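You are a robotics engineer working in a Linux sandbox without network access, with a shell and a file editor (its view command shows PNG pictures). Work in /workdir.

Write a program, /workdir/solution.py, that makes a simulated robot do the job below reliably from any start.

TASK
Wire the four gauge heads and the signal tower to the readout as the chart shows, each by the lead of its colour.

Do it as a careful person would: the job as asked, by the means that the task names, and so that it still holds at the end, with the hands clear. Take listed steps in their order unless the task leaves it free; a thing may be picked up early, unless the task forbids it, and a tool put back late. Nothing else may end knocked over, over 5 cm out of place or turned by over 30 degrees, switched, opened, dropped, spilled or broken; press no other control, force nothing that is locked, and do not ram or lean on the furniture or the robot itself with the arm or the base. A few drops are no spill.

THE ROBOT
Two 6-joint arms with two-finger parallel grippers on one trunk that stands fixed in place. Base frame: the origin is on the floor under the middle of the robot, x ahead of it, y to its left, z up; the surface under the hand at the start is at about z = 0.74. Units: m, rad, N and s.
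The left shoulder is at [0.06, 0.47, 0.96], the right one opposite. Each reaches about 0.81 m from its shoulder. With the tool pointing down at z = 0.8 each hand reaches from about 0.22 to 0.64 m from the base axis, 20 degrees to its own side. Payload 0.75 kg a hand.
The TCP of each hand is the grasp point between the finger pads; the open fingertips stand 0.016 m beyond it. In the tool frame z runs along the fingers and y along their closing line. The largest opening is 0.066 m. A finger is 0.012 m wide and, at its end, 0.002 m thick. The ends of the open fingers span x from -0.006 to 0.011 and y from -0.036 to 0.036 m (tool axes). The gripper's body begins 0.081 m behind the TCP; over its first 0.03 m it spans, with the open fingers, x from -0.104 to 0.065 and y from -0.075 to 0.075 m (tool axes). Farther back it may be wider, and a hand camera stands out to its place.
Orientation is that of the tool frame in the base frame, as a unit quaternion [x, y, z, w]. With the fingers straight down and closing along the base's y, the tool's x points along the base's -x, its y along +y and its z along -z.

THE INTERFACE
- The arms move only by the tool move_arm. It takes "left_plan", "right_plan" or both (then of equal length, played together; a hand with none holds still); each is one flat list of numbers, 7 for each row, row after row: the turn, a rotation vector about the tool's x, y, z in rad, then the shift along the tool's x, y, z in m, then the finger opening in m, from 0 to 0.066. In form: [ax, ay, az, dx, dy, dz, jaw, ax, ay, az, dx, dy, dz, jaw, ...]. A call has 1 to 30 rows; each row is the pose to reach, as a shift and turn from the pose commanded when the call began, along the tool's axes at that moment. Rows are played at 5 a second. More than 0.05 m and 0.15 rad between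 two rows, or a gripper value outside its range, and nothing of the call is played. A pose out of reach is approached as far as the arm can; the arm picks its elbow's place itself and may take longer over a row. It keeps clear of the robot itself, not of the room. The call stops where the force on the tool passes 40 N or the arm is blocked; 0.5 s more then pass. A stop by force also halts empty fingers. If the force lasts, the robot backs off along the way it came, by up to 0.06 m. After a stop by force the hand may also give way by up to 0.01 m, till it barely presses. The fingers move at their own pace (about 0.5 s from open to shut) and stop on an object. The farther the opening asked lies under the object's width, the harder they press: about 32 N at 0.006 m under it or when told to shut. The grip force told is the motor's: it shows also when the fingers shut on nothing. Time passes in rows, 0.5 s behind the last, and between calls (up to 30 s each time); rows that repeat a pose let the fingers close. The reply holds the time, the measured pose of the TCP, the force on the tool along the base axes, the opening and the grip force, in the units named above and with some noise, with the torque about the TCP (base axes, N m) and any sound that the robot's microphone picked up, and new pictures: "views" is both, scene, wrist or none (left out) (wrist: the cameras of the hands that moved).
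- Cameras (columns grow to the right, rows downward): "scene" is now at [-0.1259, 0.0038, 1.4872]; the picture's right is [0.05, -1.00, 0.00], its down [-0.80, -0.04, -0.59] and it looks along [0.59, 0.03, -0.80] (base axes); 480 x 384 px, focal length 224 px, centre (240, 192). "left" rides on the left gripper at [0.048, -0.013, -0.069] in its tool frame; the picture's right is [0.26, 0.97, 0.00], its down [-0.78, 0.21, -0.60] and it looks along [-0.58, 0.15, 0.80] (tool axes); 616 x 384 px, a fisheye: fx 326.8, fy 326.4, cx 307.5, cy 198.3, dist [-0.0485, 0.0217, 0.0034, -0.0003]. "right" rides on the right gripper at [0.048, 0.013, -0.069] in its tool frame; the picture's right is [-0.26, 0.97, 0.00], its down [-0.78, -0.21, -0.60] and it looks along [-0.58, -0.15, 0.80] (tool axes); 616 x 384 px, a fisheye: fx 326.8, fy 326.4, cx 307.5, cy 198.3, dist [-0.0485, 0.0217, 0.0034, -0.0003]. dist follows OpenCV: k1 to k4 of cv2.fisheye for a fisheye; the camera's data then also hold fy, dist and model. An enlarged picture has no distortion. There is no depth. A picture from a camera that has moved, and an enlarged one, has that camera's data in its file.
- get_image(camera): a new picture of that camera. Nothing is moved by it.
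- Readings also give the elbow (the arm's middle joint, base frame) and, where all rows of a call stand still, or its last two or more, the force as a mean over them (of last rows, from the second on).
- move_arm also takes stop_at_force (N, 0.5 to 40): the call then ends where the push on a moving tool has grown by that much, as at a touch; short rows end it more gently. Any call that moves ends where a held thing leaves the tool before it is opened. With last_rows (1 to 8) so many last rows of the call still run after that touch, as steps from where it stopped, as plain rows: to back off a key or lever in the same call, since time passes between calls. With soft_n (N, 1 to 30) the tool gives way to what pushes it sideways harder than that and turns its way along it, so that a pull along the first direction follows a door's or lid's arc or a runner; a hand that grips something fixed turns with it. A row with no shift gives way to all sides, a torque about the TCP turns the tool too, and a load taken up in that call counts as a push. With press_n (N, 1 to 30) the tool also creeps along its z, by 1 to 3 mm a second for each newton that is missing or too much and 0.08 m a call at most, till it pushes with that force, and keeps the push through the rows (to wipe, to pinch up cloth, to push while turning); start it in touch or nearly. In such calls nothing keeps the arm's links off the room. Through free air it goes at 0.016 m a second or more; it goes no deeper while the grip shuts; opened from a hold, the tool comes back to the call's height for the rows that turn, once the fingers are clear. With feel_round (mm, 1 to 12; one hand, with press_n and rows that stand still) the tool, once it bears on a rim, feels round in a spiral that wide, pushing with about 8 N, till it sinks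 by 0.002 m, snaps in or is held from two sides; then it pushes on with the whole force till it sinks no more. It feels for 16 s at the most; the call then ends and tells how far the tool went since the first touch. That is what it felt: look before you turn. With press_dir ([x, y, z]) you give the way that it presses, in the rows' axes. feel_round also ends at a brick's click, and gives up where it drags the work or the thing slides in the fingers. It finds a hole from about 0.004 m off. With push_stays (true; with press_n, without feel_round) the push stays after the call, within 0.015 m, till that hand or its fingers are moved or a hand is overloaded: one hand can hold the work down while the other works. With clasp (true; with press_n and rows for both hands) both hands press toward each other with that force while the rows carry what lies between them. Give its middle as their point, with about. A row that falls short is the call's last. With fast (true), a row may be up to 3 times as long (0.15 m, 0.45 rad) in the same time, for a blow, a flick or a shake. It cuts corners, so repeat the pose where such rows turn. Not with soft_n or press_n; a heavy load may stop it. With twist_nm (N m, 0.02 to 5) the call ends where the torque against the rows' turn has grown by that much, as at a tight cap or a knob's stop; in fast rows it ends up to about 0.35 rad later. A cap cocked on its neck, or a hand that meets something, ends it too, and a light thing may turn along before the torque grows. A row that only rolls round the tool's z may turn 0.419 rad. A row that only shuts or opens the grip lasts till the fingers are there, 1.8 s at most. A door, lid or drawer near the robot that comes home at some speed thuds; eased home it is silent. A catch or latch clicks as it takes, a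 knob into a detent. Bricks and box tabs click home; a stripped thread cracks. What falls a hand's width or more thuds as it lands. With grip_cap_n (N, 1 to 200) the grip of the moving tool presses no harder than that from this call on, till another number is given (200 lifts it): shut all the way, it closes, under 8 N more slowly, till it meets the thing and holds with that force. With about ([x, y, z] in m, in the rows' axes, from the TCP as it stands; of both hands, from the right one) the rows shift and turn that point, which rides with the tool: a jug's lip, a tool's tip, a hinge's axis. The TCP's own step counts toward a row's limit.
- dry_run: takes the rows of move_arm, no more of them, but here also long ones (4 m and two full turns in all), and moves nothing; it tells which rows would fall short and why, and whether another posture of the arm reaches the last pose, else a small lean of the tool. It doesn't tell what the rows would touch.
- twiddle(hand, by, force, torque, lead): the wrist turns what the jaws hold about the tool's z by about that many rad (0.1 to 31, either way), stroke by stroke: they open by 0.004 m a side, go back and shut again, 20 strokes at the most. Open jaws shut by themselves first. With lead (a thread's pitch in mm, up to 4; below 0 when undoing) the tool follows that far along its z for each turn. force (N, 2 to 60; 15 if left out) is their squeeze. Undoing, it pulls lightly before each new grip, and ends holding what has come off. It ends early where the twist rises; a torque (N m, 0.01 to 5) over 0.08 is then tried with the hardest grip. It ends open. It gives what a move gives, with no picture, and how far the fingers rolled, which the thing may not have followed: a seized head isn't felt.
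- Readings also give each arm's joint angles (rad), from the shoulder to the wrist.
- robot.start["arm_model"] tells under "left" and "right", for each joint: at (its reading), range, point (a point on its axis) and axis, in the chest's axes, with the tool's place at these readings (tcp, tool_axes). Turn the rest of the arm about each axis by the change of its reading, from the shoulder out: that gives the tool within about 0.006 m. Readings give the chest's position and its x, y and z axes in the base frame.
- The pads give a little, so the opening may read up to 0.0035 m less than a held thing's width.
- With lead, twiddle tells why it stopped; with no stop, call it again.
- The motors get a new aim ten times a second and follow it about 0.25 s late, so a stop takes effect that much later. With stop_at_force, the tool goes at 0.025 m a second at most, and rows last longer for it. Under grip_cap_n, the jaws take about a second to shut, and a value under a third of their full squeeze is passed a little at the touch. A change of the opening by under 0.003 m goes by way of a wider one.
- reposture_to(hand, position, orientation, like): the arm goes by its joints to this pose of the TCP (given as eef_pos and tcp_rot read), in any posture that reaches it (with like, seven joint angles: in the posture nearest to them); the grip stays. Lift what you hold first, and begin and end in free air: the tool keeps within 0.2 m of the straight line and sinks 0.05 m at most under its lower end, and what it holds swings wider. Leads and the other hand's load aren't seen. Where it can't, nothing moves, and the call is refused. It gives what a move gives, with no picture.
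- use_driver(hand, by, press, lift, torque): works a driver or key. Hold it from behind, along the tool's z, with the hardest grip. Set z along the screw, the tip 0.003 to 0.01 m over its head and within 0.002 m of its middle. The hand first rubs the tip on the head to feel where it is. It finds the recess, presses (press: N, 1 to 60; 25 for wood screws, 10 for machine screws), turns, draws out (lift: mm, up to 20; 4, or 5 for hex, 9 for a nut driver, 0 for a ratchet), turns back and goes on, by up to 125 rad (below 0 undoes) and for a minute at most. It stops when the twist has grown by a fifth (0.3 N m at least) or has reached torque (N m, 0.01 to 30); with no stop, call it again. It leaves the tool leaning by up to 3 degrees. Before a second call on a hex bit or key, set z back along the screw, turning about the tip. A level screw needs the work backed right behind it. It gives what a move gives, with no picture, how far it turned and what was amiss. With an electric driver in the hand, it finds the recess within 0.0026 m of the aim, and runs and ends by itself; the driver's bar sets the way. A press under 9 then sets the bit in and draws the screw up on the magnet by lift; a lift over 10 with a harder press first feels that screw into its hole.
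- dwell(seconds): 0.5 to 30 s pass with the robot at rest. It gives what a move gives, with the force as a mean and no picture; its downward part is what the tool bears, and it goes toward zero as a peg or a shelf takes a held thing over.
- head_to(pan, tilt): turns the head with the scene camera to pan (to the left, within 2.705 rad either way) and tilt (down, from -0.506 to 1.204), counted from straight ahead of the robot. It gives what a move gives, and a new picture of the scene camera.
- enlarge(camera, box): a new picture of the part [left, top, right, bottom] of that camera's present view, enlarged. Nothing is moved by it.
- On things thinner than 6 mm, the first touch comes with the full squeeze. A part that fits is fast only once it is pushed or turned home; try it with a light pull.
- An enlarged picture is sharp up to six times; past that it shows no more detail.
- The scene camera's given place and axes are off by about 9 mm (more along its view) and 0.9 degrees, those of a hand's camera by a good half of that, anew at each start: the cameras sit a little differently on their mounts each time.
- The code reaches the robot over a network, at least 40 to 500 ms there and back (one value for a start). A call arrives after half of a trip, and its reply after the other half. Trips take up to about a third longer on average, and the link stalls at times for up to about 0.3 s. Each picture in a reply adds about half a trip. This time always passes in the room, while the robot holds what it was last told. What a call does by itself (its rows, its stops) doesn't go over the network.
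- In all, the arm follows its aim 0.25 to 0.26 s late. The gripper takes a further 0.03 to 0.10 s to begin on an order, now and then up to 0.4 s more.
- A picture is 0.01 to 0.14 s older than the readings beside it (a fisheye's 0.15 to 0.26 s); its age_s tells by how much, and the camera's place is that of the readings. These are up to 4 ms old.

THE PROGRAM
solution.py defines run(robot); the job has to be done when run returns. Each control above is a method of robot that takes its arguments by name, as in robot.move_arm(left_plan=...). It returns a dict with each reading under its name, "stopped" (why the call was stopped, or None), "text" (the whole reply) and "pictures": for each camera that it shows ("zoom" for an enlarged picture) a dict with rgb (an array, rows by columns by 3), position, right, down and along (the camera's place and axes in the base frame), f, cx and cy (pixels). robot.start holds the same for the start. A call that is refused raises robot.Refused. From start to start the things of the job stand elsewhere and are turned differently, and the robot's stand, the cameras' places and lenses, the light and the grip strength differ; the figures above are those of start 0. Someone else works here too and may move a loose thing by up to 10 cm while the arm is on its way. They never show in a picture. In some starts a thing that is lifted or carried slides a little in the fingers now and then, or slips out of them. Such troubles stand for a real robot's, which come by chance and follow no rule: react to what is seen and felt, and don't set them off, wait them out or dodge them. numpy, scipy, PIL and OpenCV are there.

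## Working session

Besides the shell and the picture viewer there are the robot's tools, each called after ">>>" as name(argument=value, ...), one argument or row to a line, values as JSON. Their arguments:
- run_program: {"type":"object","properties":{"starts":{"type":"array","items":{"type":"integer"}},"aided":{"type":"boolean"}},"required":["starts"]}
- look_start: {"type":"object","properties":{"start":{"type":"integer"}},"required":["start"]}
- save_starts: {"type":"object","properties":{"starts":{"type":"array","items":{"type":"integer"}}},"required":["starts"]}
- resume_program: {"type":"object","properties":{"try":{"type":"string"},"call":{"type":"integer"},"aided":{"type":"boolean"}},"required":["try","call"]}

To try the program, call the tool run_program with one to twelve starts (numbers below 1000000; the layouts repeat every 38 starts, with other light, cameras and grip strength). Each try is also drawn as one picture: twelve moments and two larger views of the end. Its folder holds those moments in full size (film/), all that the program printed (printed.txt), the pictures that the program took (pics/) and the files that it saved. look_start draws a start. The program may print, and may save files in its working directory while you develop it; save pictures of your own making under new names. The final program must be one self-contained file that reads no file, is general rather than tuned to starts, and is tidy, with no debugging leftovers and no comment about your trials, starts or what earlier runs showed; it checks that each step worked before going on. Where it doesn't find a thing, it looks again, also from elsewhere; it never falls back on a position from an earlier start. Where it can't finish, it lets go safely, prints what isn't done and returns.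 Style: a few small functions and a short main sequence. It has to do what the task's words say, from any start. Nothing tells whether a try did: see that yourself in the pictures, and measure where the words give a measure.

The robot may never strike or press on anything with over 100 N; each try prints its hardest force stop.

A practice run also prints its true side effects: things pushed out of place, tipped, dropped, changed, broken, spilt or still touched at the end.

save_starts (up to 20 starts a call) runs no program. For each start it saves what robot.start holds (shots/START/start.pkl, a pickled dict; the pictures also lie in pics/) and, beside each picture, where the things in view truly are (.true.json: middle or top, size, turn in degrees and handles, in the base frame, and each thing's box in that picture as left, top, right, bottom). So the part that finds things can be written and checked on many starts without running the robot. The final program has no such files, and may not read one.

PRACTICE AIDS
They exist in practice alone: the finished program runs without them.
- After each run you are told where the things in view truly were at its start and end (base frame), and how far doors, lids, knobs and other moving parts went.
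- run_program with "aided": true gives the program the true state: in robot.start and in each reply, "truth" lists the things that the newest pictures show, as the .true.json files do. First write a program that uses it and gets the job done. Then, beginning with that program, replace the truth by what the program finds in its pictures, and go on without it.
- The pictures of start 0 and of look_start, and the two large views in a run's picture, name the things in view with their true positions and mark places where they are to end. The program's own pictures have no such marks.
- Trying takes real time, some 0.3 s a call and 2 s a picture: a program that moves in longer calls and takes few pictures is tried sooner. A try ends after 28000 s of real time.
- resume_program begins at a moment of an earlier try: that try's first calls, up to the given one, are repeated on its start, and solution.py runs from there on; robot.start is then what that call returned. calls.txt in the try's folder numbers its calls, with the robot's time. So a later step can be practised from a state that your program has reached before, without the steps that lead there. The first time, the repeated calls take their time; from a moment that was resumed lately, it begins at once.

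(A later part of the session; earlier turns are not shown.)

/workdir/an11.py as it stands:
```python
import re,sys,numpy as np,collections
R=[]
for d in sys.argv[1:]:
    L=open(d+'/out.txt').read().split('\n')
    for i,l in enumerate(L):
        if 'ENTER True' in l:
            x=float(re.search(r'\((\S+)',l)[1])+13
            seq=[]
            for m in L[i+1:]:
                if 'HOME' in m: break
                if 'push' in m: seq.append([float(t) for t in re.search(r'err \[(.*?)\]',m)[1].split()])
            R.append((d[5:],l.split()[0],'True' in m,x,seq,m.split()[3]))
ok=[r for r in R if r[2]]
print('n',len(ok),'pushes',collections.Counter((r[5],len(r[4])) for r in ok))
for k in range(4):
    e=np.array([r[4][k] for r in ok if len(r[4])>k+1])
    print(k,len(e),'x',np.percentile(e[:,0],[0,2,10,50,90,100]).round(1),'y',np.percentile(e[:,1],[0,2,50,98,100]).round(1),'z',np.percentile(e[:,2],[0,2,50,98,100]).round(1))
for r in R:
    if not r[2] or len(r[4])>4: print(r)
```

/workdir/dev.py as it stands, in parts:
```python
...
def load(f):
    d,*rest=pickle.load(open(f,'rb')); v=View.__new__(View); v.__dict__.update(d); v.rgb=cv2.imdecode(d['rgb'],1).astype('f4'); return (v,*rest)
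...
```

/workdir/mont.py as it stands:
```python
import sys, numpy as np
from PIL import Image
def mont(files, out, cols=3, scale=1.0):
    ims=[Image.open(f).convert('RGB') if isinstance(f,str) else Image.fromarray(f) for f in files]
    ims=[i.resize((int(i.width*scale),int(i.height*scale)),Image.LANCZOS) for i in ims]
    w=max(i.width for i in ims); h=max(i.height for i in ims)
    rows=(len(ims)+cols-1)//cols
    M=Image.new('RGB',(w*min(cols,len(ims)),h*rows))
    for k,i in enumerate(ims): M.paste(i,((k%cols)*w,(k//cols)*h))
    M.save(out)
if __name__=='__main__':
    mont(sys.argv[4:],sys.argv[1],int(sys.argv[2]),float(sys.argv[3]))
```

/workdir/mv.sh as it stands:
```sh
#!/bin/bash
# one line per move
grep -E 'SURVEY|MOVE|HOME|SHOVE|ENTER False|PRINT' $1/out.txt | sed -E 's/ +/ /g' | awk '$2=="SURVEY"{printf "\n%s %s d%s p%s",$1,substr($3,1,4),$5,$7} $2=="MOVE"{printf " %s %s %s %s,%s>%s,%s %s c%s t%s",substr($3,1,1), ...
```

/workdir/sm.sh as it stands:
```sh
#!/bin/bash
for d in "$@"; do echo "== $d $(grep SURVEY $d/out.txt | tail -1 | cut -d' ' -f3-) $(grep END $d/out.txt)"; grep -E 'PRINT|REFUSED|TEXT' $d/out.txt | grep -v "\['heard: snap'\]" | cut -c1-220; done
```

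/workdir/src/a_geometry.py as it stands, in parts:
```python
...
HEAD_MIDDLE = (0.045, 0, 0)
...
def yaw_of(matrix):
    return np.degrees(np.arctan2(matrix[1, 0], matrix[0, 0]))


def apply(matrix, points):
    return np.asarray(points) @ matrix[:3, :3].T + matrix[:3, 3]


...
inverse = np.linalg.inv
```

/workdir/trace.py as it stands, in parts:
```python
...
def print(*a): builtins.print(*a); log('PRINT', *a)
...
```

>>> run_program(
  starts=[0,4,7,9,12,13,14,15,16,17,23,24],
)

```text
start 0: the program ran to its end; ended at 575 s after 430 calls; force stops 0; side effects: none; picture: runs/024_start0/film.png
truly, at the start (base frame, m): blue lead middle [0.29, -0.102, 0.743]; blue plug middle [0.262, 0.031, 0.747], turned 175.0 degrees; blue plug middle [0.306, 0.033, 0.747], turned 26.0 degrees; yellow lead middle [0.328, 0.363, 0.743]; yellow plug middle [0.367, 0.232, 0.747], turned 30.0 degrees; yellow plug middle [0.406, 0.25, 0.747], turned -157.0 degrees; green lead middle [0.345, -0.294, 0.743]; green plug middle [0.31, -0.162, 0.747], turned 177.0 degrees; green plug middle [0.354, -0.158, 0.747], turned 15.0 degrees; red lead middle [0.419, -0.081, 0.743]; red plug middle [0.401, 0.027, 0.747], turned -176.0 degrees; red plug middle [0.444, 0.033, 0.747], turned 177.0 degrees; black lead middle [0.468, -0.293, 0.743]; black plug middle [0.421, -0.168, 0.747], turned -171.0 degrees; black plug middle [0.463, -0.157, 0.747], turned 17.0 degrees; gauge readout middle [0.574, 0.018, 0.8], turned -86.0 degrees
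truly, at the end (base frame, m): blue lead middle [0.458, 0.205, 0.756]; blue plug middle [0.617, 0.349, 0.77], turned -52.0 degrees; blue plug middle [0.498, 0.059, 0.77], turned -90.0 degrees; yellow lead middle [0.384, 0.159, 0.751]; yellow plug middle [0.495, 0.105, 0.77], turned -87.0 degrees; yellow plug middle [0.534, 0.216, 0.77], turned 104.0 degrees; green lead middle [0.382, -0.127, 0.752]; green plug middle [0.504, -0.033, 0.77], turned -84.0 degrees; green plug middle [0.51, -0.173, 0.77], turned 78.0 degrees; red lead middle [0.42, -0.143, 0.775]; red plug middle [0.511, -0.296, 0.77], turned 87.0 degrees; red plug middle [0.501, 0.013, 0.77], turned 94.0 degrees; black lead middle [0.472, -0.257, 0.751]; black plug middle [0.498, -0.384, 0.77], turned -101.0 degrees; black plug middle [0.507, -0.079, 0.77], turned 93.0 degrees; signal tower middle [0.556, -0.391, 0.814], turned -96.0 degrees
Looking again: the red plug did not click.

start 4: the program ran to its end; ended at 491 s after 410 calls; force stops 0; side effects: none; picture: runs/024_start4/film.png
truly, at the start (base frame, m): blue lead middle [0.364, -0.033, 0.744]; blue plug middle [0.289, 0.085, 0.747], turned 23.0 degrees; blue plug middle [0.335, 0.095, 0.747], turned 29.0 degrees; yellow lead middle [0.443, 0.411, 0.743]; yellow plug middle [0.37, 0.295, 0.747], turned -18.0 degrees; yellow plug middle [0.41, 0.278, 0.747], turned 154.0 degrees; green lead middle [0.369, -0.272, 0.744]; green plug middle [0.286, -0.163, 0.747], turned 27.0 degrees; green plug middle [0.324, -0.143, 0.747], turned 29.0 degrees; red lead middle [0.386, 0.036, 0.743]; red plug middle [0.37, 0.172, 0.747], turned 173.0 degrees; red plug middle [0.414, 0.17, 0.747], turned 173.0 degrees; black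 lead middle [0.385, -0.28, 0.745]; black plug middle [0.408, -0.14, 0.747], turned 164.0 degrees; black plug middle [0.445, -0.166, 0.747], turned -11.0 degrees; gauge readout middle [0.541, 0.063, 0.8], turned -87.0 degrees
truly, at the end (base frame, m): blue lead middle [0.375, 0.26, 0.756]; blue plug middle [0.497, 0.416, 0.771], turned -92.0 degrees; blue plug middle [0.466, 0.105, 0.77], turned 99.0 degrees; yellow lead middle [0.399, 0.239, 0.753]; yellow plug middle [0.541, 0.255, 0.77], turned -41.0 degrees; yellow plug middle [0.463, 0.151, 0.77], turned -85.0 degrees; green lead middle [0.373, -0.087, 0.756]; green plug middle [0.483, -0.125, 0.77], turned 85.0 degrees; green plug middle [0.471, 0.013, 0.77], turned -89.0 degrees; red lead middle [0.481, -0.102, 0.787]; red plug middle [0.468, 0.058, 0.77], turned -94.0 degrees; red plug middle [0.622, -0.221, 0.77], turned -88.0 degrees; black lead middle [0.392, -0.193, 0.755]; black plug middle [0.473, -0.033, 0.77], turned 96.0 degrees; thickness head middle [0.556, 0.424, 0.815], turned -83.0 degrees; signal tower middle [0.58, -0.366, 0.814], turned -107.0 degrees

start 7: the program ran to its end; ended at 551 s after 398 calls; force stops 0; side effects: none; picture: runs/024_start7/film.png
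truly, at the start (base frame, m): blue lead middle [0.253, 0.011, 0.742]; blue plug middle [0.28, 0.145, 0.747], turned -21.0 degrees; blue plug middle [0.321, 0.129, 0.747], turned -21.0 degrees; yellow lead middle [0.306, 0.333, 0.743]; yellow plug middle [0.335, 0.199, 0.747], turned 26.0 degrees; yellow plug middle [0.376, 0.215, 0.747], turned -161.0 degrees; green lead middle [0.294, -0.314, 0.744]; green plug middle [0.276, -0.177, 0.747], turned 5.0 degrees; green plug middle [0.316, -0.182, 0.747], turned -3.0 degrees; red lead middle [0.397, -0.051, 0.743]; red plug middle [0.37, 0.082, 0.747], turned 176.0 degrees; red plug middle [0.414, 0.084, 0.747], turned 175.0 degrees; black lead middle [0.346, -0.328, 0.744]; black plug middle [0.378, -0.195, 0.747], turned 159.0 degrees; black plug middle [0.418, -0.212, 0.747], turned 157.0 degrees; gauge readout middle [0.537, -0.002, 0.8], turned -96.0 degrees
truly, at the end (base frame, m): blue lead middle [0.43, 0.205, 0.762]; blue plug middle [0.469, 0.052, 0.77], turned -101.0 degrees; blue plug middle [0.555, 0.344, 0.771], turned -77.0 degrees; yellow lead middle [0.444, 0.235, 0.774]; yellow plug middle [0.474, 0.098, 0.77], turned -98.0 degrees; yellow plug middle [0.496, 0.23, 0.77], turned 75.0 degrees; green lead middle [0.401, -0.167, 0.758]; green plug middle [0.502, -0.195, 0.77], turned -95.0 degrees; green plug middle [0.46, -0.041, 0.77], turned 97.0 degrees; red lead middle [0.416, -0.155, 0.77]; red plug middle [0.465, 0.005, 0.77], turned -95.0 degrees; red plug middle [0.514, -0.297, 0.771], turned 92.0 degrees; black lead middle [0.41, -0.238, 0.767]; black plug middle [0.456, -0.086, 0.77], turned 84.0 degrees; signal tower middle [0.578, -0.416, 0.814], turned -124.0 degrees; flatness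 head middle [0.572, -0.301, 0.81], turned -94.0 degrees

start 9: the program ran to its end; ended at 671 s after 451 calls; force stops 0; side effects: none; picture: runs/024_start9/film.png
truly, at the start (base frame, m): blue lead middle [0.34, 0.073, 0.743]; blue plug middle [0.333, 0.209, 0.747], turned 169.0 degrees; blue plug middle [0.377, 0.204, 0.747], turned 5.0 degrees; yellow lead middle [0.467, 0.463, 0.743]; yellow plug middle [0.439, 0.334, 0.747], turned -10.0 degrees; yellow plug middle [0.481, 0.325, 0.747], turned 166.0 degrees; green lead middle [0.376, -0.218, 0.743]; green plug middle [0.346, -0.085, 0.747], turned 179.0 degrees; green plug middle [0.389, -0.082, 0.747], turned 9.0 degrees; red lead middle [0.45, 0.003, 0.743]; red plug middle [0.441, 0.14, 0.747], turned 154.0 degrees; red plug middle [0.481, 0.122, 0.747], turned 119.0 degrees; black lead middle [0.501, -0.247, 0.743]; black plug middle [0.436, -0.127, 0.747], turned -167.0 degrees; black plug middle [0.477, -0.113, 0.747], turned 25.0 degrees; runout head middle [0.574, -0.095, 0.787], turned -100.0 degrees
truly, at the end (base frame, m): blue lead middle [0.414, 0.286, 0.756]; blue plug middle [0.523, 0.445, 0.771], turned 179.0 degrees; blue plug middle [0.531, 0.153, 0.77], turned 113.0 degrees; yellow lead middle [0.39, 0.243, 0.754]; yellow plug middle [0.535, 0.199, 0.77], turned 87.0 degrees; yellow plug middle [0.503, 0.33, 0.77], turned 93.0 degrees; green lead middle [0.391, -0.013, 0.753]; green plug middle [0.524, 0.06, 0.77], turned 87.0 degrees; green plug middle [0.517, -0.085, 0.77], turned 92.0 degrees; red lead middle [0.468, -0.071, 0.754]; red plug middle [0.551, -0.205, 0.77], turned -93.0 degrees; red plug middle [0.527, 0.107, 0.77], turned 87.0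 degrees; black lead middle [0.443, -0.132, 0.755]; black plug middle [0.521, 0.015, 0.77], turned 82.0 degrees; black plug middle [0.566, -0.297, 0.77], turned 75.0 degrees; thickness head middle [0.575, 0.469, 0.815], turned -65.0 degrees
Looking again: the fingers do not hold the green plug.

start 12: the program ran to its end; ended at 627 s after 380 calls; force stops 0; side effects: none; picture: runs/024_start12/film.png
truly, at the start (base frame, m): blue lead middle [0.341, -0.093, 0.743]; blue plug middle [0.268, 0.022, 0.747], turned -162.0 degrees; blue plug middle [0.309, 0.039, 0.747], turned 34.0 degrees; yellow lead middle [0.404, 0.329, 0.743]; yellow plug middle [0.337, 0.21, 0.747], turned -16.0 degrees; yellow plug middle [0.377, 0.195, 0.747], turned 157.0 degrees; green lead middle [0.32, -0.339, 0.743]; green plug middle [0.305, -0.204, 0.747], turned 173.0 degrees; green plug middle [0.348, -0.206, 0.747], turned 2.0 degrees; red lead middle [0.431, -0.082, 0.743]; red plug middle [0.378, 0.043, 0.747], turned -173.0 degrees; red plug middle [0.421, 0.053, 0.747], turned -174.0 degrees; black lead middle [0.455, -0.373, 0.743]; black plug middle [0.422, -0.248, 0.747], turned -164.0 degrees; black plug middle [0.463, -0.234, 0.747], turned 20.0 degrees; bore head middle [0.537, 0.208, 0.797], turned -94.0 degrees
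truly, at the end (base frame, m): blue lead middle [0.473, 0.236, 0.765]; blue plug middle [0.63, 0.36, 0.771], turned -114.0 degrees; blue plug middle [0.509, 0.061, 0.77], turned 98.0 degrees; yellow lead middle [0.363, 0.163, 0.752]; yellow plug middle [0.509, 0.107, 0.77], turned 90.0 degrees; yellow plug middle [0.479, 0.212, 0.77], turned -88.0 degrees; green lead middle [0.39, -0.109, 0.753]; green plug middle [0.51, -0.032, 0.77], turned -90.0 degrees; green plug middle [0.528, -0.165, 0.77], turned 70.0 degrees; red lead middle [0.459, -0.158, 0.759]; red plug middle [0.541, -0.298, 0.77], turned 83.0 degrees; red plug middle [0.509, 0.015, 0.77], turned -75.0 degrees; black lead middle [0.467, -0.261, 0.754]; black plug middle [0.502, -0.4, 0.77], turned -92.0 degrees; black plug middle [0.51, -0.078, 0.77], turned 92.0 degrees; signal tower middle [0.56, -0.4, 0.814], turned -90.0 degrees
Looking again: the left arm fell short (stopped in row 16 (left hand): the held thing left the tool; the commanded pose is now the measured one).

start 13: the program ran to its end; ended at 572 s after 412 calls; force stops 0; side effects: none; picture: runs/024_start13/film.png
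truly, at the start (base frame, m): blue lead middle [0.268, -0.095, 0.743]; blue plug middle [0.284, 0.04, 0.747], turned 37.0 degrees; blue plug middle [0.326, 0.027, 0.747], turned -7.0 degrees; yellow lead middle [0.498, 0.29, 0.743]; yellow plug middle [0.442, 0.165, 0.747], turned -10.0 degrees; yellow plug middle [0.484, 0.154, 0.747], turned 162.0 degrees; green lead middle [0.378, -0.438, 0.743]; green plug middle [0.286, -0.338, 0.747], turned -152.0 degrees; green plug middle [0.322, -0.314, 0.747], turned 39.0 degrees; red lead middle [0.473, -0.198, 0.744]; red plug middle [0.409, -0.078, 0.747], turned 20.0 degrees; red plug middle [0.451, -0.063, 0.747], turned 19.0 degrees; black lead middle [0.485, -0.299, 0.744]; black plug middle [0.466, -0.164, 0.748], turned -165.0 degrees; black plug middle [0.51, -0.165, 0.747], turned 4.0 degrees; runout head middle [0.581, -0.287, 0.787], turned -86.0 degrees
truly, at the end (base frame, m): blue lead middle [0.459, 0.114, 0.756]; blue plug middle [0.591, 0.252, 0.77], turned 96.0 degrees; blue plug middle [0.544, -0.045, 0.77], turned -85.0 degrees; yellow lead middle [0.408, 0.077, 0.751]; yellow plug middle [0.547, 0.001, 0.77], turned 94.0 degrees; yellow plug middle [0.525, 0.141, 0.77], turned 64.0 degrees; green lead middle [0.446, -0.278, 0.773]; green plug middle [0.538, -0.137, 0.77], turned -100.0 degrees; green plug middle [0.523, -0.291, 0.77], turned -89.0 degrees; red lead middle [0.462, -0.258, 0.762]; red plug middle [0.522, -0.395, 0.77], turned -153.0 degrees; red plug middle [0.542, -0.09, 0.77], turned 85.0 degrees; black lead middle [0.462, -0.354, 0.755]; black plug middle [0.529, -0.491, 0.77], turned 80.0 degrees; black plug middle [0.533, -0.182, 0.77], turned 85.0 degrees; signal tower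 middle [0.586, -0.504, 0.814], turned -102.0 degrees
Looking again: the black plug did not click.

start 14: the program ran to its end; ended at 491 s after 390 calls; force stops 0; side effects: none; picture: runs/024_start14/film.png
truly, at the start (base frame, m): blue lead middle [0.295, -0.018, 0.743]; blue plug middle [0.305, 0.118, 0.747], turned 162.0 degrees; blue plug middle [0.348, 0.108, 0.747], turned -2.0 degrees; yellow lead middle [0.396, 0.246, 0.743]; yellow plug middle [0.391, 0.11, 0.747], turned 12.0 degrees; yellow plug middle [0.434, 0.115, 0.747], turned -176.0 degrees; green lead middle [0.345, -0.387, 0.743]; green plug middle [0.276, -0.27, 0.747], turned -164.0 degrees; green plug middle [0.316, -0.254, 0.747], turned 27.0 degrees; red lead middle [0.408, -0.168, 0.743]; red plug middle [0.408, -0.039, 0.747], turned 147.0 degrees; red plug middle [0.446, -0.061, 0.747], turned 84.0 degrees; black lead middle [0.478, -0.37, 0.77]; black plug middle [0.444, -0.252, 0.748], turned -168.0 degrees; black plug middle [0.485, -0.24, 0.747], turned 18.0 degrees; flatness head middle [0.512, -0.4, 0.81], turned -93.0 degrees
truly, at the end (base frame, m): blue lead middle [0.408, 0.092, 0.755]; blue plug middle [0.495, 0.249, 0.77], turned 109.0 degrees; blue plug middle [0.542, -0.042, 0.77], turned 97.0 degrees; yellow lead middle [0.427, 0.108, 0.752]; yellow plug middle [0.469, 0.101, 0.77], turned -72.0 degrees; yellow plug middle [0.542, 0.004, 0.77], turned 90.0 degrees; green lead middle [0.396, -0.193, 0.753]; green plug middle [0.542, -0.134, 0.77], turned -86.0 degrees; green plug middle [0.509, -0.282, 0.77], turned -116.0 degrees; red lead middle [0.422, -0.253, 0.759]; red plug middle [0.454, -0.397, 0.77], turned -92.0 degrees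; red plug middle [0.542, -0.088, 0.77], turned 89.0 degrees; black lead middle [0.494, -0.354, 0.775]; black plug middle [0.541, -0.181, 0.77], turned 91.0 degrees; flatness head middle [0.512, -0.4, 0.81], turned -93.0 degrees; finger cot jar middle [0.315, 0.785, 0.769], turned -90.0 degrees

start 15: the program ran to its end; ended at 553 s after 472 calls; force stops 0; side effects: none; picture: runs/024_start15/film.png
truly, at the start (base frame, m): blue lead middle [0.33, 0.028, 0.743]; blue plug middle [0.281, 0.155, 0.747], turned -177.0 degrees; blue plug middle [0.324, 0.164, 0.747], turned 37.0 degrees; yellow lead middle [0.374, 0.355, 0.743]; yellow plug middle [0.367, 0.219, 0.747], turned 11.0 degrees; yellow plug middle [0.41, 0.224, 0.747], turned -177.0 degrees; green lead middle [0.291, -0.335, 0.743]; green plug middle [0.263, -0.201, 0.747], turned 177.0 degrees; green plug middle [0.307, -0.2, 0.747], turned 8.0 degrees; red lead middle [0.416, -0.055, 0.761]; red plug middle [0.436, 0.062, 0.747], turned -33.0 degrees; red plug middle [0.474, 0.036, 0.747], turned 146.0 degrees; black lead middle [0.428, -0.17, 0.744]; black plug middle [0.42, -0.034, 0.748], turned -158.0 degrees; black plug middle [0.463, -0.038, 0.747], turned 4.0 degrees; bore head middle [0.508, 0.234, 0.797], turned -83.0 degrees
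truly, at the end (base frame, m): blue lead middle [0.453, 0.235, 0.766]; blue plug middle [0.525, 0.066, 0.77], turned -95.0 degrees; blue plug middle [0.538, 0.385, 0.77], turned 76.0 degrees; yellow lead middle [0.365, 0.14, 0.755]; yellow plug middle [0.529, 0.112, 0.77], turned 79.0 degrees; yellow plug middle [0.451, 0.226, 0.77], turned 96.0 degrees; green lead middle [0.396, -0.14, 0.755]; green plug middle [0.515, -0.026, 0.77], turned -98.0 degrees; green plug middle [0.514, -0.197, 0.77], turned -87.0 degrees; red lead middle [0.43, -0.134, 0.764]; red plug middle [0.493, -0.3, 0.77], turned -90.0 degrees; red plug middle [0.519, 0.02, 0.77], turned 84.0 degrees; black lead middle [0.489, -0.254, 0.756]; black plug middle [0.51, -0.072, 0.77], turned -89.0 degrees; flatness head middle [0.552, -0.299, 0.81], turned -89.0 degrees; thickness head middle [0.593, 0.367, 0.815], turned -108.0 degrees
Looking again: the black plug did not click.

start 16: the program ran to its end; ended at 503 s after 408 calls; force stops 0; side effects: none; picture: runs/024_start16/film.png
truly, at the start (base frame, m): blue lead middle [0.276, 0.064, 0.743]; blue plug middle [0.242, 0.196, 0.747], turned 178.0 degrees; blue plug middle [0.286, 0.2, 0.747], turned 9.0 degrees; yellow lead middle [0.43, 0.336, 0.743]; yellow plug middle [0.339, 0.234, 0.747], turned -27.0 degrees; yellow plug middle [0.376, 0.211, 0.747], turned 145.0 degrees; green lead middle [0.245, -0.301, 0.743]; green plug middle [0.259, -0.165, 0.747], turned 158.0 degrees; green plug middle [0.301, -0.177, 0.747], turned -7.0 degrees; red lead middle [0.355, -0.064, 0.745]; red plug middle [0.375, 0.069, 0.747], turned -11.0 degrees; red plug middle [0.411, 0.054, 0.748], turned 161.0 degrees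; black lead middle [0.358, -0.314, 0.743]; black plug middle [0.376, -0.18, 0.747], turned 158.0 degrees; black plug middle [0.418, -0.192, 0.747], turned -11.0 degrees; flatness head middle [0.463, -0.307, 0.81], turned -83.0 degrees
truly, at the end (base frame, m): blue lead middle [0.412, 0.194, 0.761]; blue plug middle [0.584, 0.327, 0.77], turned -68.0 degrees; blue plug middle [0.449, 0.047, 0.77], turned 102.0 degrees; yellow lead middle [0.344, 0.184, 0.752]; yellow plug middle [0.446, 0.093, 0.77], turned -84.0 degrees; yellow plug middle [0.474, 0.224, 0.77], turned 72.0 degrees; green lead middle [0.342, -0.153, 0.753]; green plug middle [0.452, -0.045, 0.77], turned -88.0 degrees; green plug middle [0.482, -0.203, 0.77], turned -103.0 degrees; red lead middle [0.34, -0.159, 0.76]; red plug middle [0.405, -0.314, 0.77], turned 85.0 degrees; red plug middle [0.45, 0.001, 0.77], turned -83.0 degrees; black lead middle [0.391, -0.257, 0.753]; black plug middle [0.456, -0.091, 0.77], turned 94.0 degrees; flatness head middle [0.463, -0.307, 0.81], turned -83.0 degrees; signal tower middle [0.594, -0.379, 0.814], turned -84.0 degrees

start 17: the program ran to its end; ended at 456 s after 393 calls; force stops 0; side effects: none; picture: runs/024_start17/film.png
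truly, at the start (base frame, m): blue lead middle [0.274, -0.102, 0.743]; blue plug middle [0.29, 0.034, 0.747], turned 156.0 degrees; blue plug middle [0.332, 0.022, 0.747], turned 6.0 degrees; yellow lead middle [0.386, 0.386, 0.743]; yellow plug middle [0.424, 0.255, 0.747], turned 31.0 degrees; yellow plug middle [0.463, 0.273, 0.747], turned -157.0 degrees; green lead middle [0.227, -0.273, 0.731]; green plug middle [0.276, -0.147, 0.748], turned -35.0 degrees; green plug middle [0.312, -0.171, 0.747], turned -34.0 degrees; red lead middle [0.424, 0.005, 0.743]; red plug middle [0.371, 0.131, 0.747], turned -172.0 degrees; red plug middle [0.414, 0.141, 0.747], turned -174.0 degrees; black lead middle [0.481, -0.317, 0.743]; black plug middle [0.448, -0.198, 0.747], turned -157.0 degrees; black plug middle [0.487, -0.178, 0.747], turned 29.0 degrees; gauge readout middle [0.58, 0.001, 0.8], turned -96.0 degrees
truly, at the end (base frame, m): blue lead middle [0.404, 0.212, 0.756]; blue plug middle [0.515, 0.363, 0.77], turned -96.0 degrees; blue plug middle [0.511, 0.054, 0.77], turned 111.0 degrees; yellow lead middle [0.373, 0.153, 0.752]; yellow plug middle [0.516, 0.1, 0.77], turned -90.0 degrees; yellow plug middle [0.49, 0.233, 0.77], turned 95.0 degrees; green lead middle [0.43, -0.16, 0.76]; green plug middle [0.528, -0.187, 0.77], turned -108.0 degrees; green plug middle [0.502, -0.038, 0.77], turned -96.0 degrees; red lead middle [0.434, -0.146, 0.761]; red plug middle [0.507, 0.008, 0.77], turned 88.0 degrees; red plug middle [0.496, -0.298, 0.769], turned 79.0 degrees; black lead middle [0.415, -0.234, 0.757]; black plug middle [0.498, -0.083, 0.77], turned 84.0 degrees; signal tower middle [0.581, -0.417, 0.814], turned -114.0 degrees; thickness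 head middle [0.573, 0.363, 0.815], turned -90.0 degrees

start 23: the program ran to its end; ended at 539 s after 415 calls; force stops 0; side effects: none; picture: runs/024_start23/film.png
truly, at the start (base frame, m): blue lead middle [0.27, 0.031, 0.743]; blue plug middle [0.243, 0.14, 0.747], turned -153.0 degrees; blue plug middle [0.281, 0.161, 0.747], turned 35.0 degrees; yellow lead middle [0.237, 0.413, 0.743]; yellow plug middle [0.248, 0.277, 0.747], turned 19.0 degrees; yellow plug middle [0.29, 0.287, 0.747], turned -169.0 degrees; green lead middle [0.304, -0.207, 0.744]; green plug middle [0.258, -0.077, 0.747], turned 12.0 degrees; green plug middle [0.302, -0.073, 0.747], turned 3.0 degrees; red lead middle [0.374, 0.113, 0.743]; red plug middle [0.342, 0.245, 0.747], turned 179.0 degrees; red plug middle [0.385, 0.249, 0.747], turned 178.0 degrees; black lead middle [0.334, -0.184, 0.743]; black plug middle [0.343, -0.049, 0.747], turned -1.0 degrees; black plug middle [0.386, -0.058, 0.747], turned 42.0 degrees; runout head middle [0.478, -0.076, 0.787], turned -80.0 degrees
truly, at the end (base frame, m): blue lead middle [0.361, 0.313, 0.754]; blue plug middle [0.481, 0.447, 0.771], turned -99.0 degrees; blue plug middle [0.466, 0.161, 0.77], turned -97.0 degrees; yellow lead middle [0.378, 0.293, 0.751]; yellow plug middle [0.508, 0.331, 0.769], turned -101.0 degrees; yellow plug middle [0.466, 0.207, 0.77], turned 81.0 degrees; green lead middle [0.32, 0.016, 0.755]; green plug middle [0.468, 0.069, 0.77], turned 92.0 degrees; green plug middle [0.421, -0.086, 0.77], turned -93.0 degrees; red lead middle [0.398, -0.048, 0.765]; red plug middle [0.52, -0.196, 0.77], turned -97.0 degrees; red plug middle [0.467, 0.115, 0.77], turned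 93.0 degrees; black lead middle [0.408, -0.159, 0.759]; black plug middle [0.485, -0.301, 0.77], turned -99.0 degrees; black plug middle [0.468, 0.023, 0.77], turned 92.0 degrees; thickness head middle [0.539, 0.446, 0.815], turned -92.0 degrees

start 24: the program ran to its end; ended at 956 s after 623 calls; force stops 1, the hardest at 44 N; side effects: none; picture: runs/024_start24/film.png
truly, at the start (base frame, m): blue lead middle [0.361, 0.016, 0.743]; blue plug middle [0.277, 0.124, 0.747], turned -156.0 degrees; blue plug middle [0.316, 0.145, 0.747], turned 116.0 degrees; yellow lead middle [0.481, 0.348, 0.743]; yellow plug middle [0.387, 0.249, 0.747], turned -31.0 degrees; yellow plug middle [0.424, 0.224, 0.747], turned 141.0 degrees; green lead middle [0.253, -0.338, 0.742]; green plug middle [0.294, -0.208, 0.747], turned -27.0 degrees; green plug middle [0.333, -0.228, 0.747], turned -27.0 degrees; red lead middle [0.402, -0.125, 0.744]; red plug middle [0.44, 0.01, 0.748], turned 162.0 degrees; red plug middle [0.476, -0.015, 0.747], turned 150.0 degrees; black lead middle [0.426, -0.351, 0.743]; black plug middle [0.414, -0.216, 0.747], turned 167.0 degrees; black plug middle [0.458, -0.219, 0.747], turned 6.0 degrees; bore head middle [0.557, 0.211, 0.797], turned -100.0 degrees
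truly, at the end (base frame, m): blue lead middle [0.417, 0.151, 0.757]; blue plug middle [0.522, 0.288, 0.771], turned -38.0 degrees; blue plug middle [0.544, 0.064, 0.77], turned -102.0 degrees; yellow lead middle [0.492, 0.247, 0.76]; yellow plug middle [0.551, 0.112, 0.77], turned -103.0 degrees; yellow plug middle [0.509, 0.19, 0.769], turned -80.0 degrees; green lead middle [0.394, -0.107, 0.757]; green plug middle [0.531, -0.027, 0.77], turned -100.0 degrees; green plug middle [0.512, -0.195, 0.77], turned -102.0 degrees; red lead middle [0.432, -0.134, 0.76]; red plug middle [0.502, -0.305, 0.77], turned 95.0 degrees; red plug middle [0.537, 0.018, 0.77], turned 83.0 degrees; black lead middle [0.427, -0.216, 0.755]; black plug middle [0.484, -0.388, 0.77], turned -115.0 degrees; black plug middle [0.524, -0.072, 0.77], turned 85.0 degrees; signal tower middle [0.54, -0.407, 0.814], turned -108.0 degrees
Looking again: something holds the yellow plug back.
Looking again: the left arm fell short (stopped in row 17 (left hand): the force on the tool passed its limit at 44 N (the readings are from after the stop); the commanded pose is now the measured one).
Looking again: something holds the yellow plug back.
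Looking again: the blue plug did not find its socket.
```

```bash
cd /workdir; ./sm.sh runs/024_* | cut -c1-160; python3 an10.py runs/024_* | tail -12 | cut -c1-400;  python3 an11.py runs/024_*; cat > fin.py <<'E'
# montage of the last survey of each run
import cv2,numpy as np,sys,glob
ims=[]
for d in sys.argv[1:]:
    i=cv2.imread(sorted(glob.glob(d+'/v*_survey.jpg'))[-1]); i=i[-620:-20,130:-130]; i=cv2.resize(i,(900,300),interpolation=cv2.INTER_AREA)
    cv2.putText(i,d[5:],(5,294),0,0.6,(255,255,255),2); ims.append(i)
if len(ims)%2: ims.append(ims[0]*0)
cv2.imwrite('tmp/m.png',np.vstack([np.hstack(ims[k:k+2]) for k in range(0,len(ims),2)]))
E
python3 fin.py runs/024_*
```

```text
== runs/024_start0 v100_survey.jpg done 10 plugs 0 t 965 [430] END t 965 571.9
[277] PRINT Looking again: the red plug did not click.
== runs/024_start12 v086_survey.jpg done 10 plugs 0 t 924 [380] END t 924 622.4
[98] TEXT move_arm ['stopped in row 16 (left hand): the held thing left the tool; the commanded pose is now the measured one']
[98] PRINT Looking again: the left arm fell short (stopped in row 16 (left hand): the held thing left the tool; the commanded pose is now the measured one).
== runs/024_start13 v095_survey.jpg done 10 plugs 0 t 952 [412] END t 952 569.7
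[233] PRINT Looking again: the black plug did not click.
== runs/024_start14 v087_survey.jpg done 10 plugs 0 t 825 [390] END t 825 488.5
[378] TEXT move_arm ['right hand out of reach, approached as far as the arm can: row 19 (row 19: joint 5 at its end (1 is at the shoulder); short by 0.025 m and
== runs/024_start15 v097_survey.jpg done 10 plugs 0 t 1000 [472] END t 1000 552.3
[141] PRINT Looking again: the black plug did not click.
[264] TEXT move_arm ['right hand out of reach, approached as far as the arm can: row 5 (row 5: the arm is stretched; short by 0.021 m and 0.105 rad)']
== runs/024_start16 v085_survey.jpg done 10 plugs 0 t 880 [408] END t 880 501.5
== runs/024_start17 v088_survey.jpg done 10 plugs 0 t 824 [393] END t 824 454.7
[222] TEXT move_arm ['left hand out of reach, approached as far as the arm can: row 17 (row 17: the arm is stretched; short by 0.033 m and 0.122 rad)']
== runs/024_start23 v094_survey.jpg done 10 plugs 0 t 883 [415] END t 883 537.1
== runs/024_start24 v162_survey.jpg done 10 plugs 0 t 1526 [623] END t 1526 950.9
[84] PRINT Looking again: something holds the yellow plug back.
[109] TEXT move_arm ['stopped in row 17 (left hand): the force on the tool passed its limit at 44 N (the readings are from after the stop); the commanded pose i
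[109] PRINT Looking again: the left arm fell short (stopped in row 17 (left hand): the force on the tool passed its limit at 44 N (the readings are from after t
[176] PRINT Looking again: something holds the yellow plug back.
[353] PRINT Looking again: the blue plug did not find its socket.
== runs/024_start4 v091_survey.jpg done 10 plugs 0 t 861 [410] END t 861 489.9
== runs/024_start7 v090_survey.jpg done 10 plugs 0 t 900 [398] END t 900 547.2
== runs/024_start9 v090_survey.jpg done 10 plugs 0 t 1037 [451] END t 1037 666.7
[199] PRINT Looking again: the fingers do not hold the green plug.
by attempt [(0, 124, 109), (1, 12, 9), (2, 3, 1), (3, 2, 1), (4, 1, 0), (5, 1, 0)]
0 l 0 miss 1.1 -0.2 -2.7 [0.8, -0.5, 0.1] | 0 r 0 NOCLICK 4.7 0.8 0.4 [-1.4, 1.0, 0.8]
0 r 0 miss 1.1 1.3 -2.3 [-3.1, 1.7, -1.2] | 13 l 0 miss 1.7 -1.2 -3.4 [0.1, -0.4, -1.9] | 13 r 0 NOCLICK 3.9 0.6 -1.9 [-2.1, -1.3, -1.0]
14 l 0 miss 0.7 -3.8 1.8 [-0.1, -0.4, 1.8] | 15 r 0 NOCLICK 8.6 -0.5 0.3 [0.5, -0.1, -0.1]
17 r 0 miss 1.0 2.6 -1.0 [0.1, 0.5, 0.8] | 23 r 0 miss 1.9 3.5 1.3 [1.0, 0.9, 4.0] | 23 r 0 miss -0.1 1.5 -3.8 [-1.8, -0.3, -0.4] | 24 l 0 miss 1.2 5.5 -5.8 [1.6, 5.8, -2.3] | 24 l 1 miss 1.6 1.9 -4.2 [0.1, 2.3, -0.8] | 24 l 2 miss 1.4 1.2 -4.9 [-0.0, 0.5, -0.9] | 24 l 3 click 4.1 0.5 -0.7 [0.3, 1.4, -2.3]
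24 l 0 miss 1.7 -1.3 1.2 [0.4, 0.3, 0.4] | 24 l 1 miss 2.0 -0.8 1.0 [-0.1, 0.5, -0.2] | 24 l 2 miss 1.3 -1.6 2.2 [1.0, 0.4, 0.3] | 24 l 3 miss 0.9 -2.2 3.6 [0.9, -0.3, 1.0] | 24 l 4 miss 2.3 -1.1 -0.2 [0.2, -0.5, 0.6] | 24 l 5 miss 0.9 -3.5 1.1 [-0.2, 0.7, 0.1] | 24 r 0 miss 2.9 1.2 0.3 [-0.4, -1.3, -0.7] | 4 l 0 miss 0.5 1.1 -1.9 [-1.3, 0.5, 0.2] | 7 r 0 miss 0.8 0.3 -2.7 [-1.0, 0.2, -0.5] | 7 r 

inward error at gap 3:
-3.0:1/1  -2.5:1/2  -2.0:0/0  -1.5:1/7  -1.0:1/10  -0.5:6/30  0.0:1/27  0.5:5/19  1.0:3/25  1.5:1/13  2.0:0/4  2.5:0/3  3.0:0/2  
height:
-3.0:0/1  -2.5:0/0  -2.0:1/1  -1.5:1/2  -1.0:1/6  -0.5:3/23  0.0:5/43  0.5:4/43  1.0:2/10  1.5:0/6  2.0:2/4  2.5:0/2  3.0:1/2  
in hole y,z [ 0.06178862 -0.1804878 ] [0.3623591  0.39025915] first attempt errors [0.23790323 0.22741935] [1.14240781 0.79274317]
n 120 pushes Counter({('2', 1): 33, ('1', 1): 24, ('1', 2): 22, ('2', 2): 18, ('1', 3): 11, ('2', 3): 7, ('1', 4): 2, ('2', 4): 1, ('1', 5): 1, ('2', 6): 1})
0 63 x [-4.2 -3.9 -3.7 -2.7 -1.1 -0.2] y [-2.3 -1.8  0.1  1.6  3.5] z [-1.4 -1.3 -0.1  0.3  0.3]
1 23 x [-3.9 -3.7 -3.2 -1.6 -0.7 -0.6] y [-0.9 -0.8  0.   2.8  3.5] z [-2.7 -2.5 -0.3  0.1  0.1]
2 5 x [-3.5 -3.4 -2.9 -1.2 -0.3  0.1] y [-0.5 -0.5  0.8  3.2  3.3] z [-3.2 -3.1 -1.7 -0.2 -0.1]
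3 2 x [-1.8 -1.8 -1.7 -1.1 -0.5 -0.4] y [0.5 0.5 1.4 2.2 2.2] z [-3.3 -3.3 -2.4 -1.5 -1.5]
('024_start0', '[275]', False, 4.699999999999999, [[12.0, 1.6, 41.7]], '1')
('024_start13', '[231]', False, 3.9000000000000004, [[-5.1, 0.3, -4.5]], '1')
('024_start15', '[136]', False, 8.6, [[0.4, -1.1, -2.7], [0.5, -0.8, -3.0], [0.8, -0.7, -3.4], [0.9, -0.8, -3.6]], '1')
('024_start15', '[293]', True, 4.0, [[-3.4, 0.5, -0.3], [-1.6, 0.4, -2.7], [-1.2, 0.8, -3.2], [-0.4, 0.5, -3.3], [-0.0, 0.8, -3.1]], '1')
('024_start7', '[127]', True, 3.6999999999999993, [[-4.2, 3.5, -1.3], [-3.9, 3.5, -1.4], [-3.5, 3.3, -1.4], [-1.8, 2.2, -1.5], [-1.6, 1.9, -1.5], [1.4, -1.2, -0.4]], '2')
```

View /workdir/tmp/m.png

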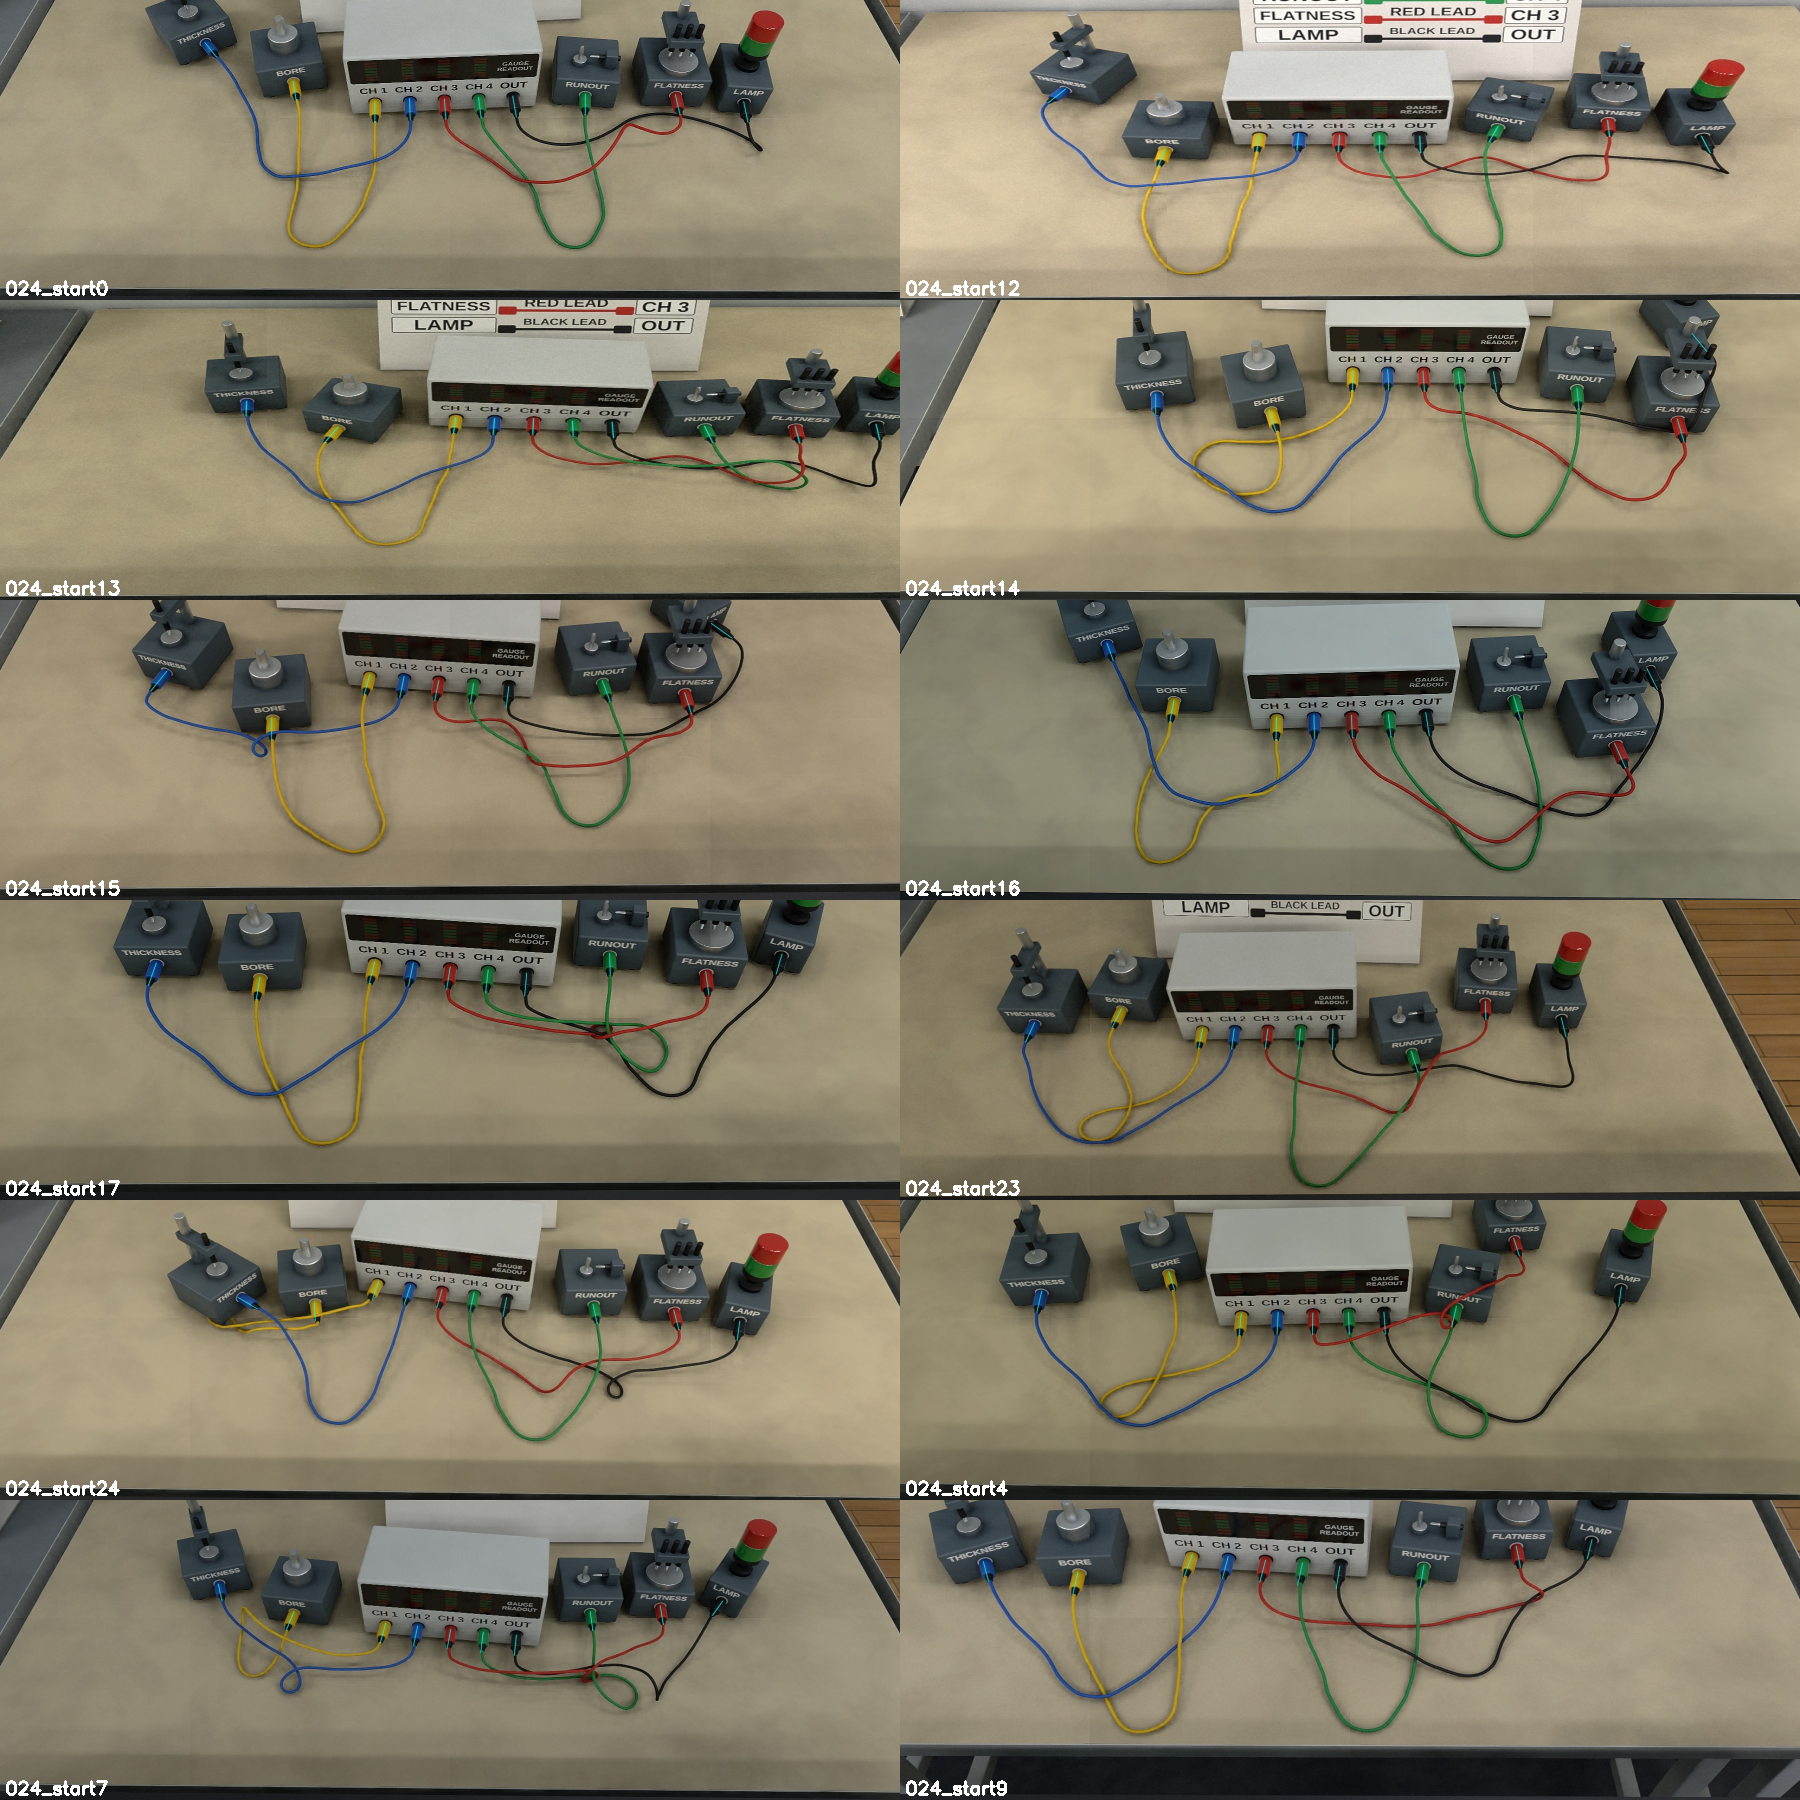

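```bash
cd /workdir && cat > drift.py <<'E'
# how far each device moved between the first and last survey (as the program sees it)
from dev import *
for d in sys.argv[1:]:
    fs=sorted(glob.glob(d+'/v*_survey.pkl')); a,b=[pickle.load(open(f,'rb'))[1]['sockets'] for f in (fs[0],fs[-1])]
    out=[]
    for k,(s,t) in enumerate(zip(a,b)):
        c=inverse(s[0])@t[0]; m=np.array(HEAD_MIDDLE); sh=np.linalg.norm(apply(c,m)-m)*1e3; y=yaw_of(c)
        if (k==2 or k>4) and (sh>8 or abs(y)>6): out.append('%s %.0fmm %.0fdeg'%(s[-2] if k>4 else 'readout',sh,y))
    print(d[5:],sum(t[-1] for t in b),out)
E
python3 drift.py runs/024_* runs/023_*; ./mv.sh runs/024_start24 | cut -c1-170
cat > crop.py <<'E'
import cv2,numpy as np,sys,glob
ims=[]
for a in sys.argv[1:]:
    d,n,side=a.split(':'); fs=sorted(glob.glob('runs/%s/v*_survey.jpg'%d.replace('_','_start'))); i=cv2.imread(fs[int(n)]); w=i.shape[1]
    i=i[-620:-120,:800] if side=='l' else i[-620:-120,w-800:]
    i=i.copy(); cv2.putText(i,a,(5,490),0,0.7,(255,255,255),2); ims.append(i)
if len(ims)%2: ims.append(ims[0]*0)
cv2.imwrite('tmp/m.png',np.vstack([np.hstack(ims[k:k+2]) for k in range(0,len(ims),2)]))
E
python3 crop.py 024_24:0:l 024_24:1:l 024_24:2:l 024_24:4:l 023_22:0:l 023_21:0:r
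```

```text
024_start0 10 []
024_start12 10 []
024_start13 10 []
024_start14 10 []
024_start15 10 []
024_start16 10 ['black 23mm 9deg']
024_start17 10 []
024_start23 10 []
024_start24 10 ['blue 36mm 42deg', 'yellow 14mm 21deg']
024_start4 10 []
024_start7 10 []
024_start9 10 []
023_start10 10 ['black 26mm 6deg']
023_start11 10 ['black 15mm 12deg']
023_start18 10 ['red 18mm 3deg', 'black 15mm 16deg']
023_start19 9 ['blue 15mm 18deg', 'red 31mm -27deg', 'black 35mm 24deg']
023_start20 10 ['red 17mm -15deg', 'black 36mm 16deg']
023_start21 9 ['readout 13mm -5deg', 'red 44mm -51deg', 'black 29mm 19deg']
023_start22 9 ['blue 6mm 7deg', 'red 16mm -20deg', 'black 28mm 16deg']
023_start8 10 ['blue 27mm -17deg', 'red 33mm -9deg', 'black 28mm 19deg']

[63] v002 d0 p10 l yellow connect 412,218>508,224 r0.0 c0.4 t0.00 !something holds the yellow plug back.
[98] v014 d0 p10 l yellow connect 422,220>563,114 r0.0 c1.7 t0.00 !the left arm fell short (stopped in row 17 (left hand): the 
[124] v018 d0 p10 l yellow connect 432,205>518,199 r0.0 c2.7 t0.02 True/3
[157] v026 d1 p9 l yellow connect 376,242>563,114 r8.0 c3.0 t0.00 !something holds the yellow plug back.
[190] v036 d1 p9 l yellow hand_over 382,224>400,120 r0.0 c3.7 t0.00
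[214] v040 d1 p9 l yellow connect 399,129>563,114 r8.0 c4.2 t0.00 miss miss miss True/1
[269] v062 d2 p8 l blue connect 307,159>556,69 r0.0 c1.2 t0.00 True/1
[300] v070 d3 p7 l blue connect 268,137>525,304 r-24.0 c2.3 t0.01 miss miss miss miss miss miss !the blue plug did not find its socket.
[367] v098 d3 p7 r blue hand_over 270,134>340,150 r-8.0 c4.3 t0.01
[391] v102 d3 p7 l blue connect 336,153>525,304 r-24.0 c2.9 t0.00 True/2
[423] v110 d4 p6 r black connect 416,-199>500,-386 r0.0 c0.8 t0.00 True/2
[455] v118 d5 p5 r black connect 460,-201>536,-67 r0.0 c1.5 t0.00 True/1
[486] v126 d6 p4 r red connect 441,27>517,-298 r0.0 c1.4 t0.01 True/1
[517] v134 d7 p3 r red connect 480,2>549,23 r24.0 c1.2 t0.01 True/4
[551] v142 d8 p2 r green connect 340,-212>526,-187 r0.0 c0.8 t0.00 True/2
[583] v150 d9 p1 r green connect 300,-191>543,-21 r8.0 c1.3 t0.00 miss True/3
[623] v162 d10 p0
```

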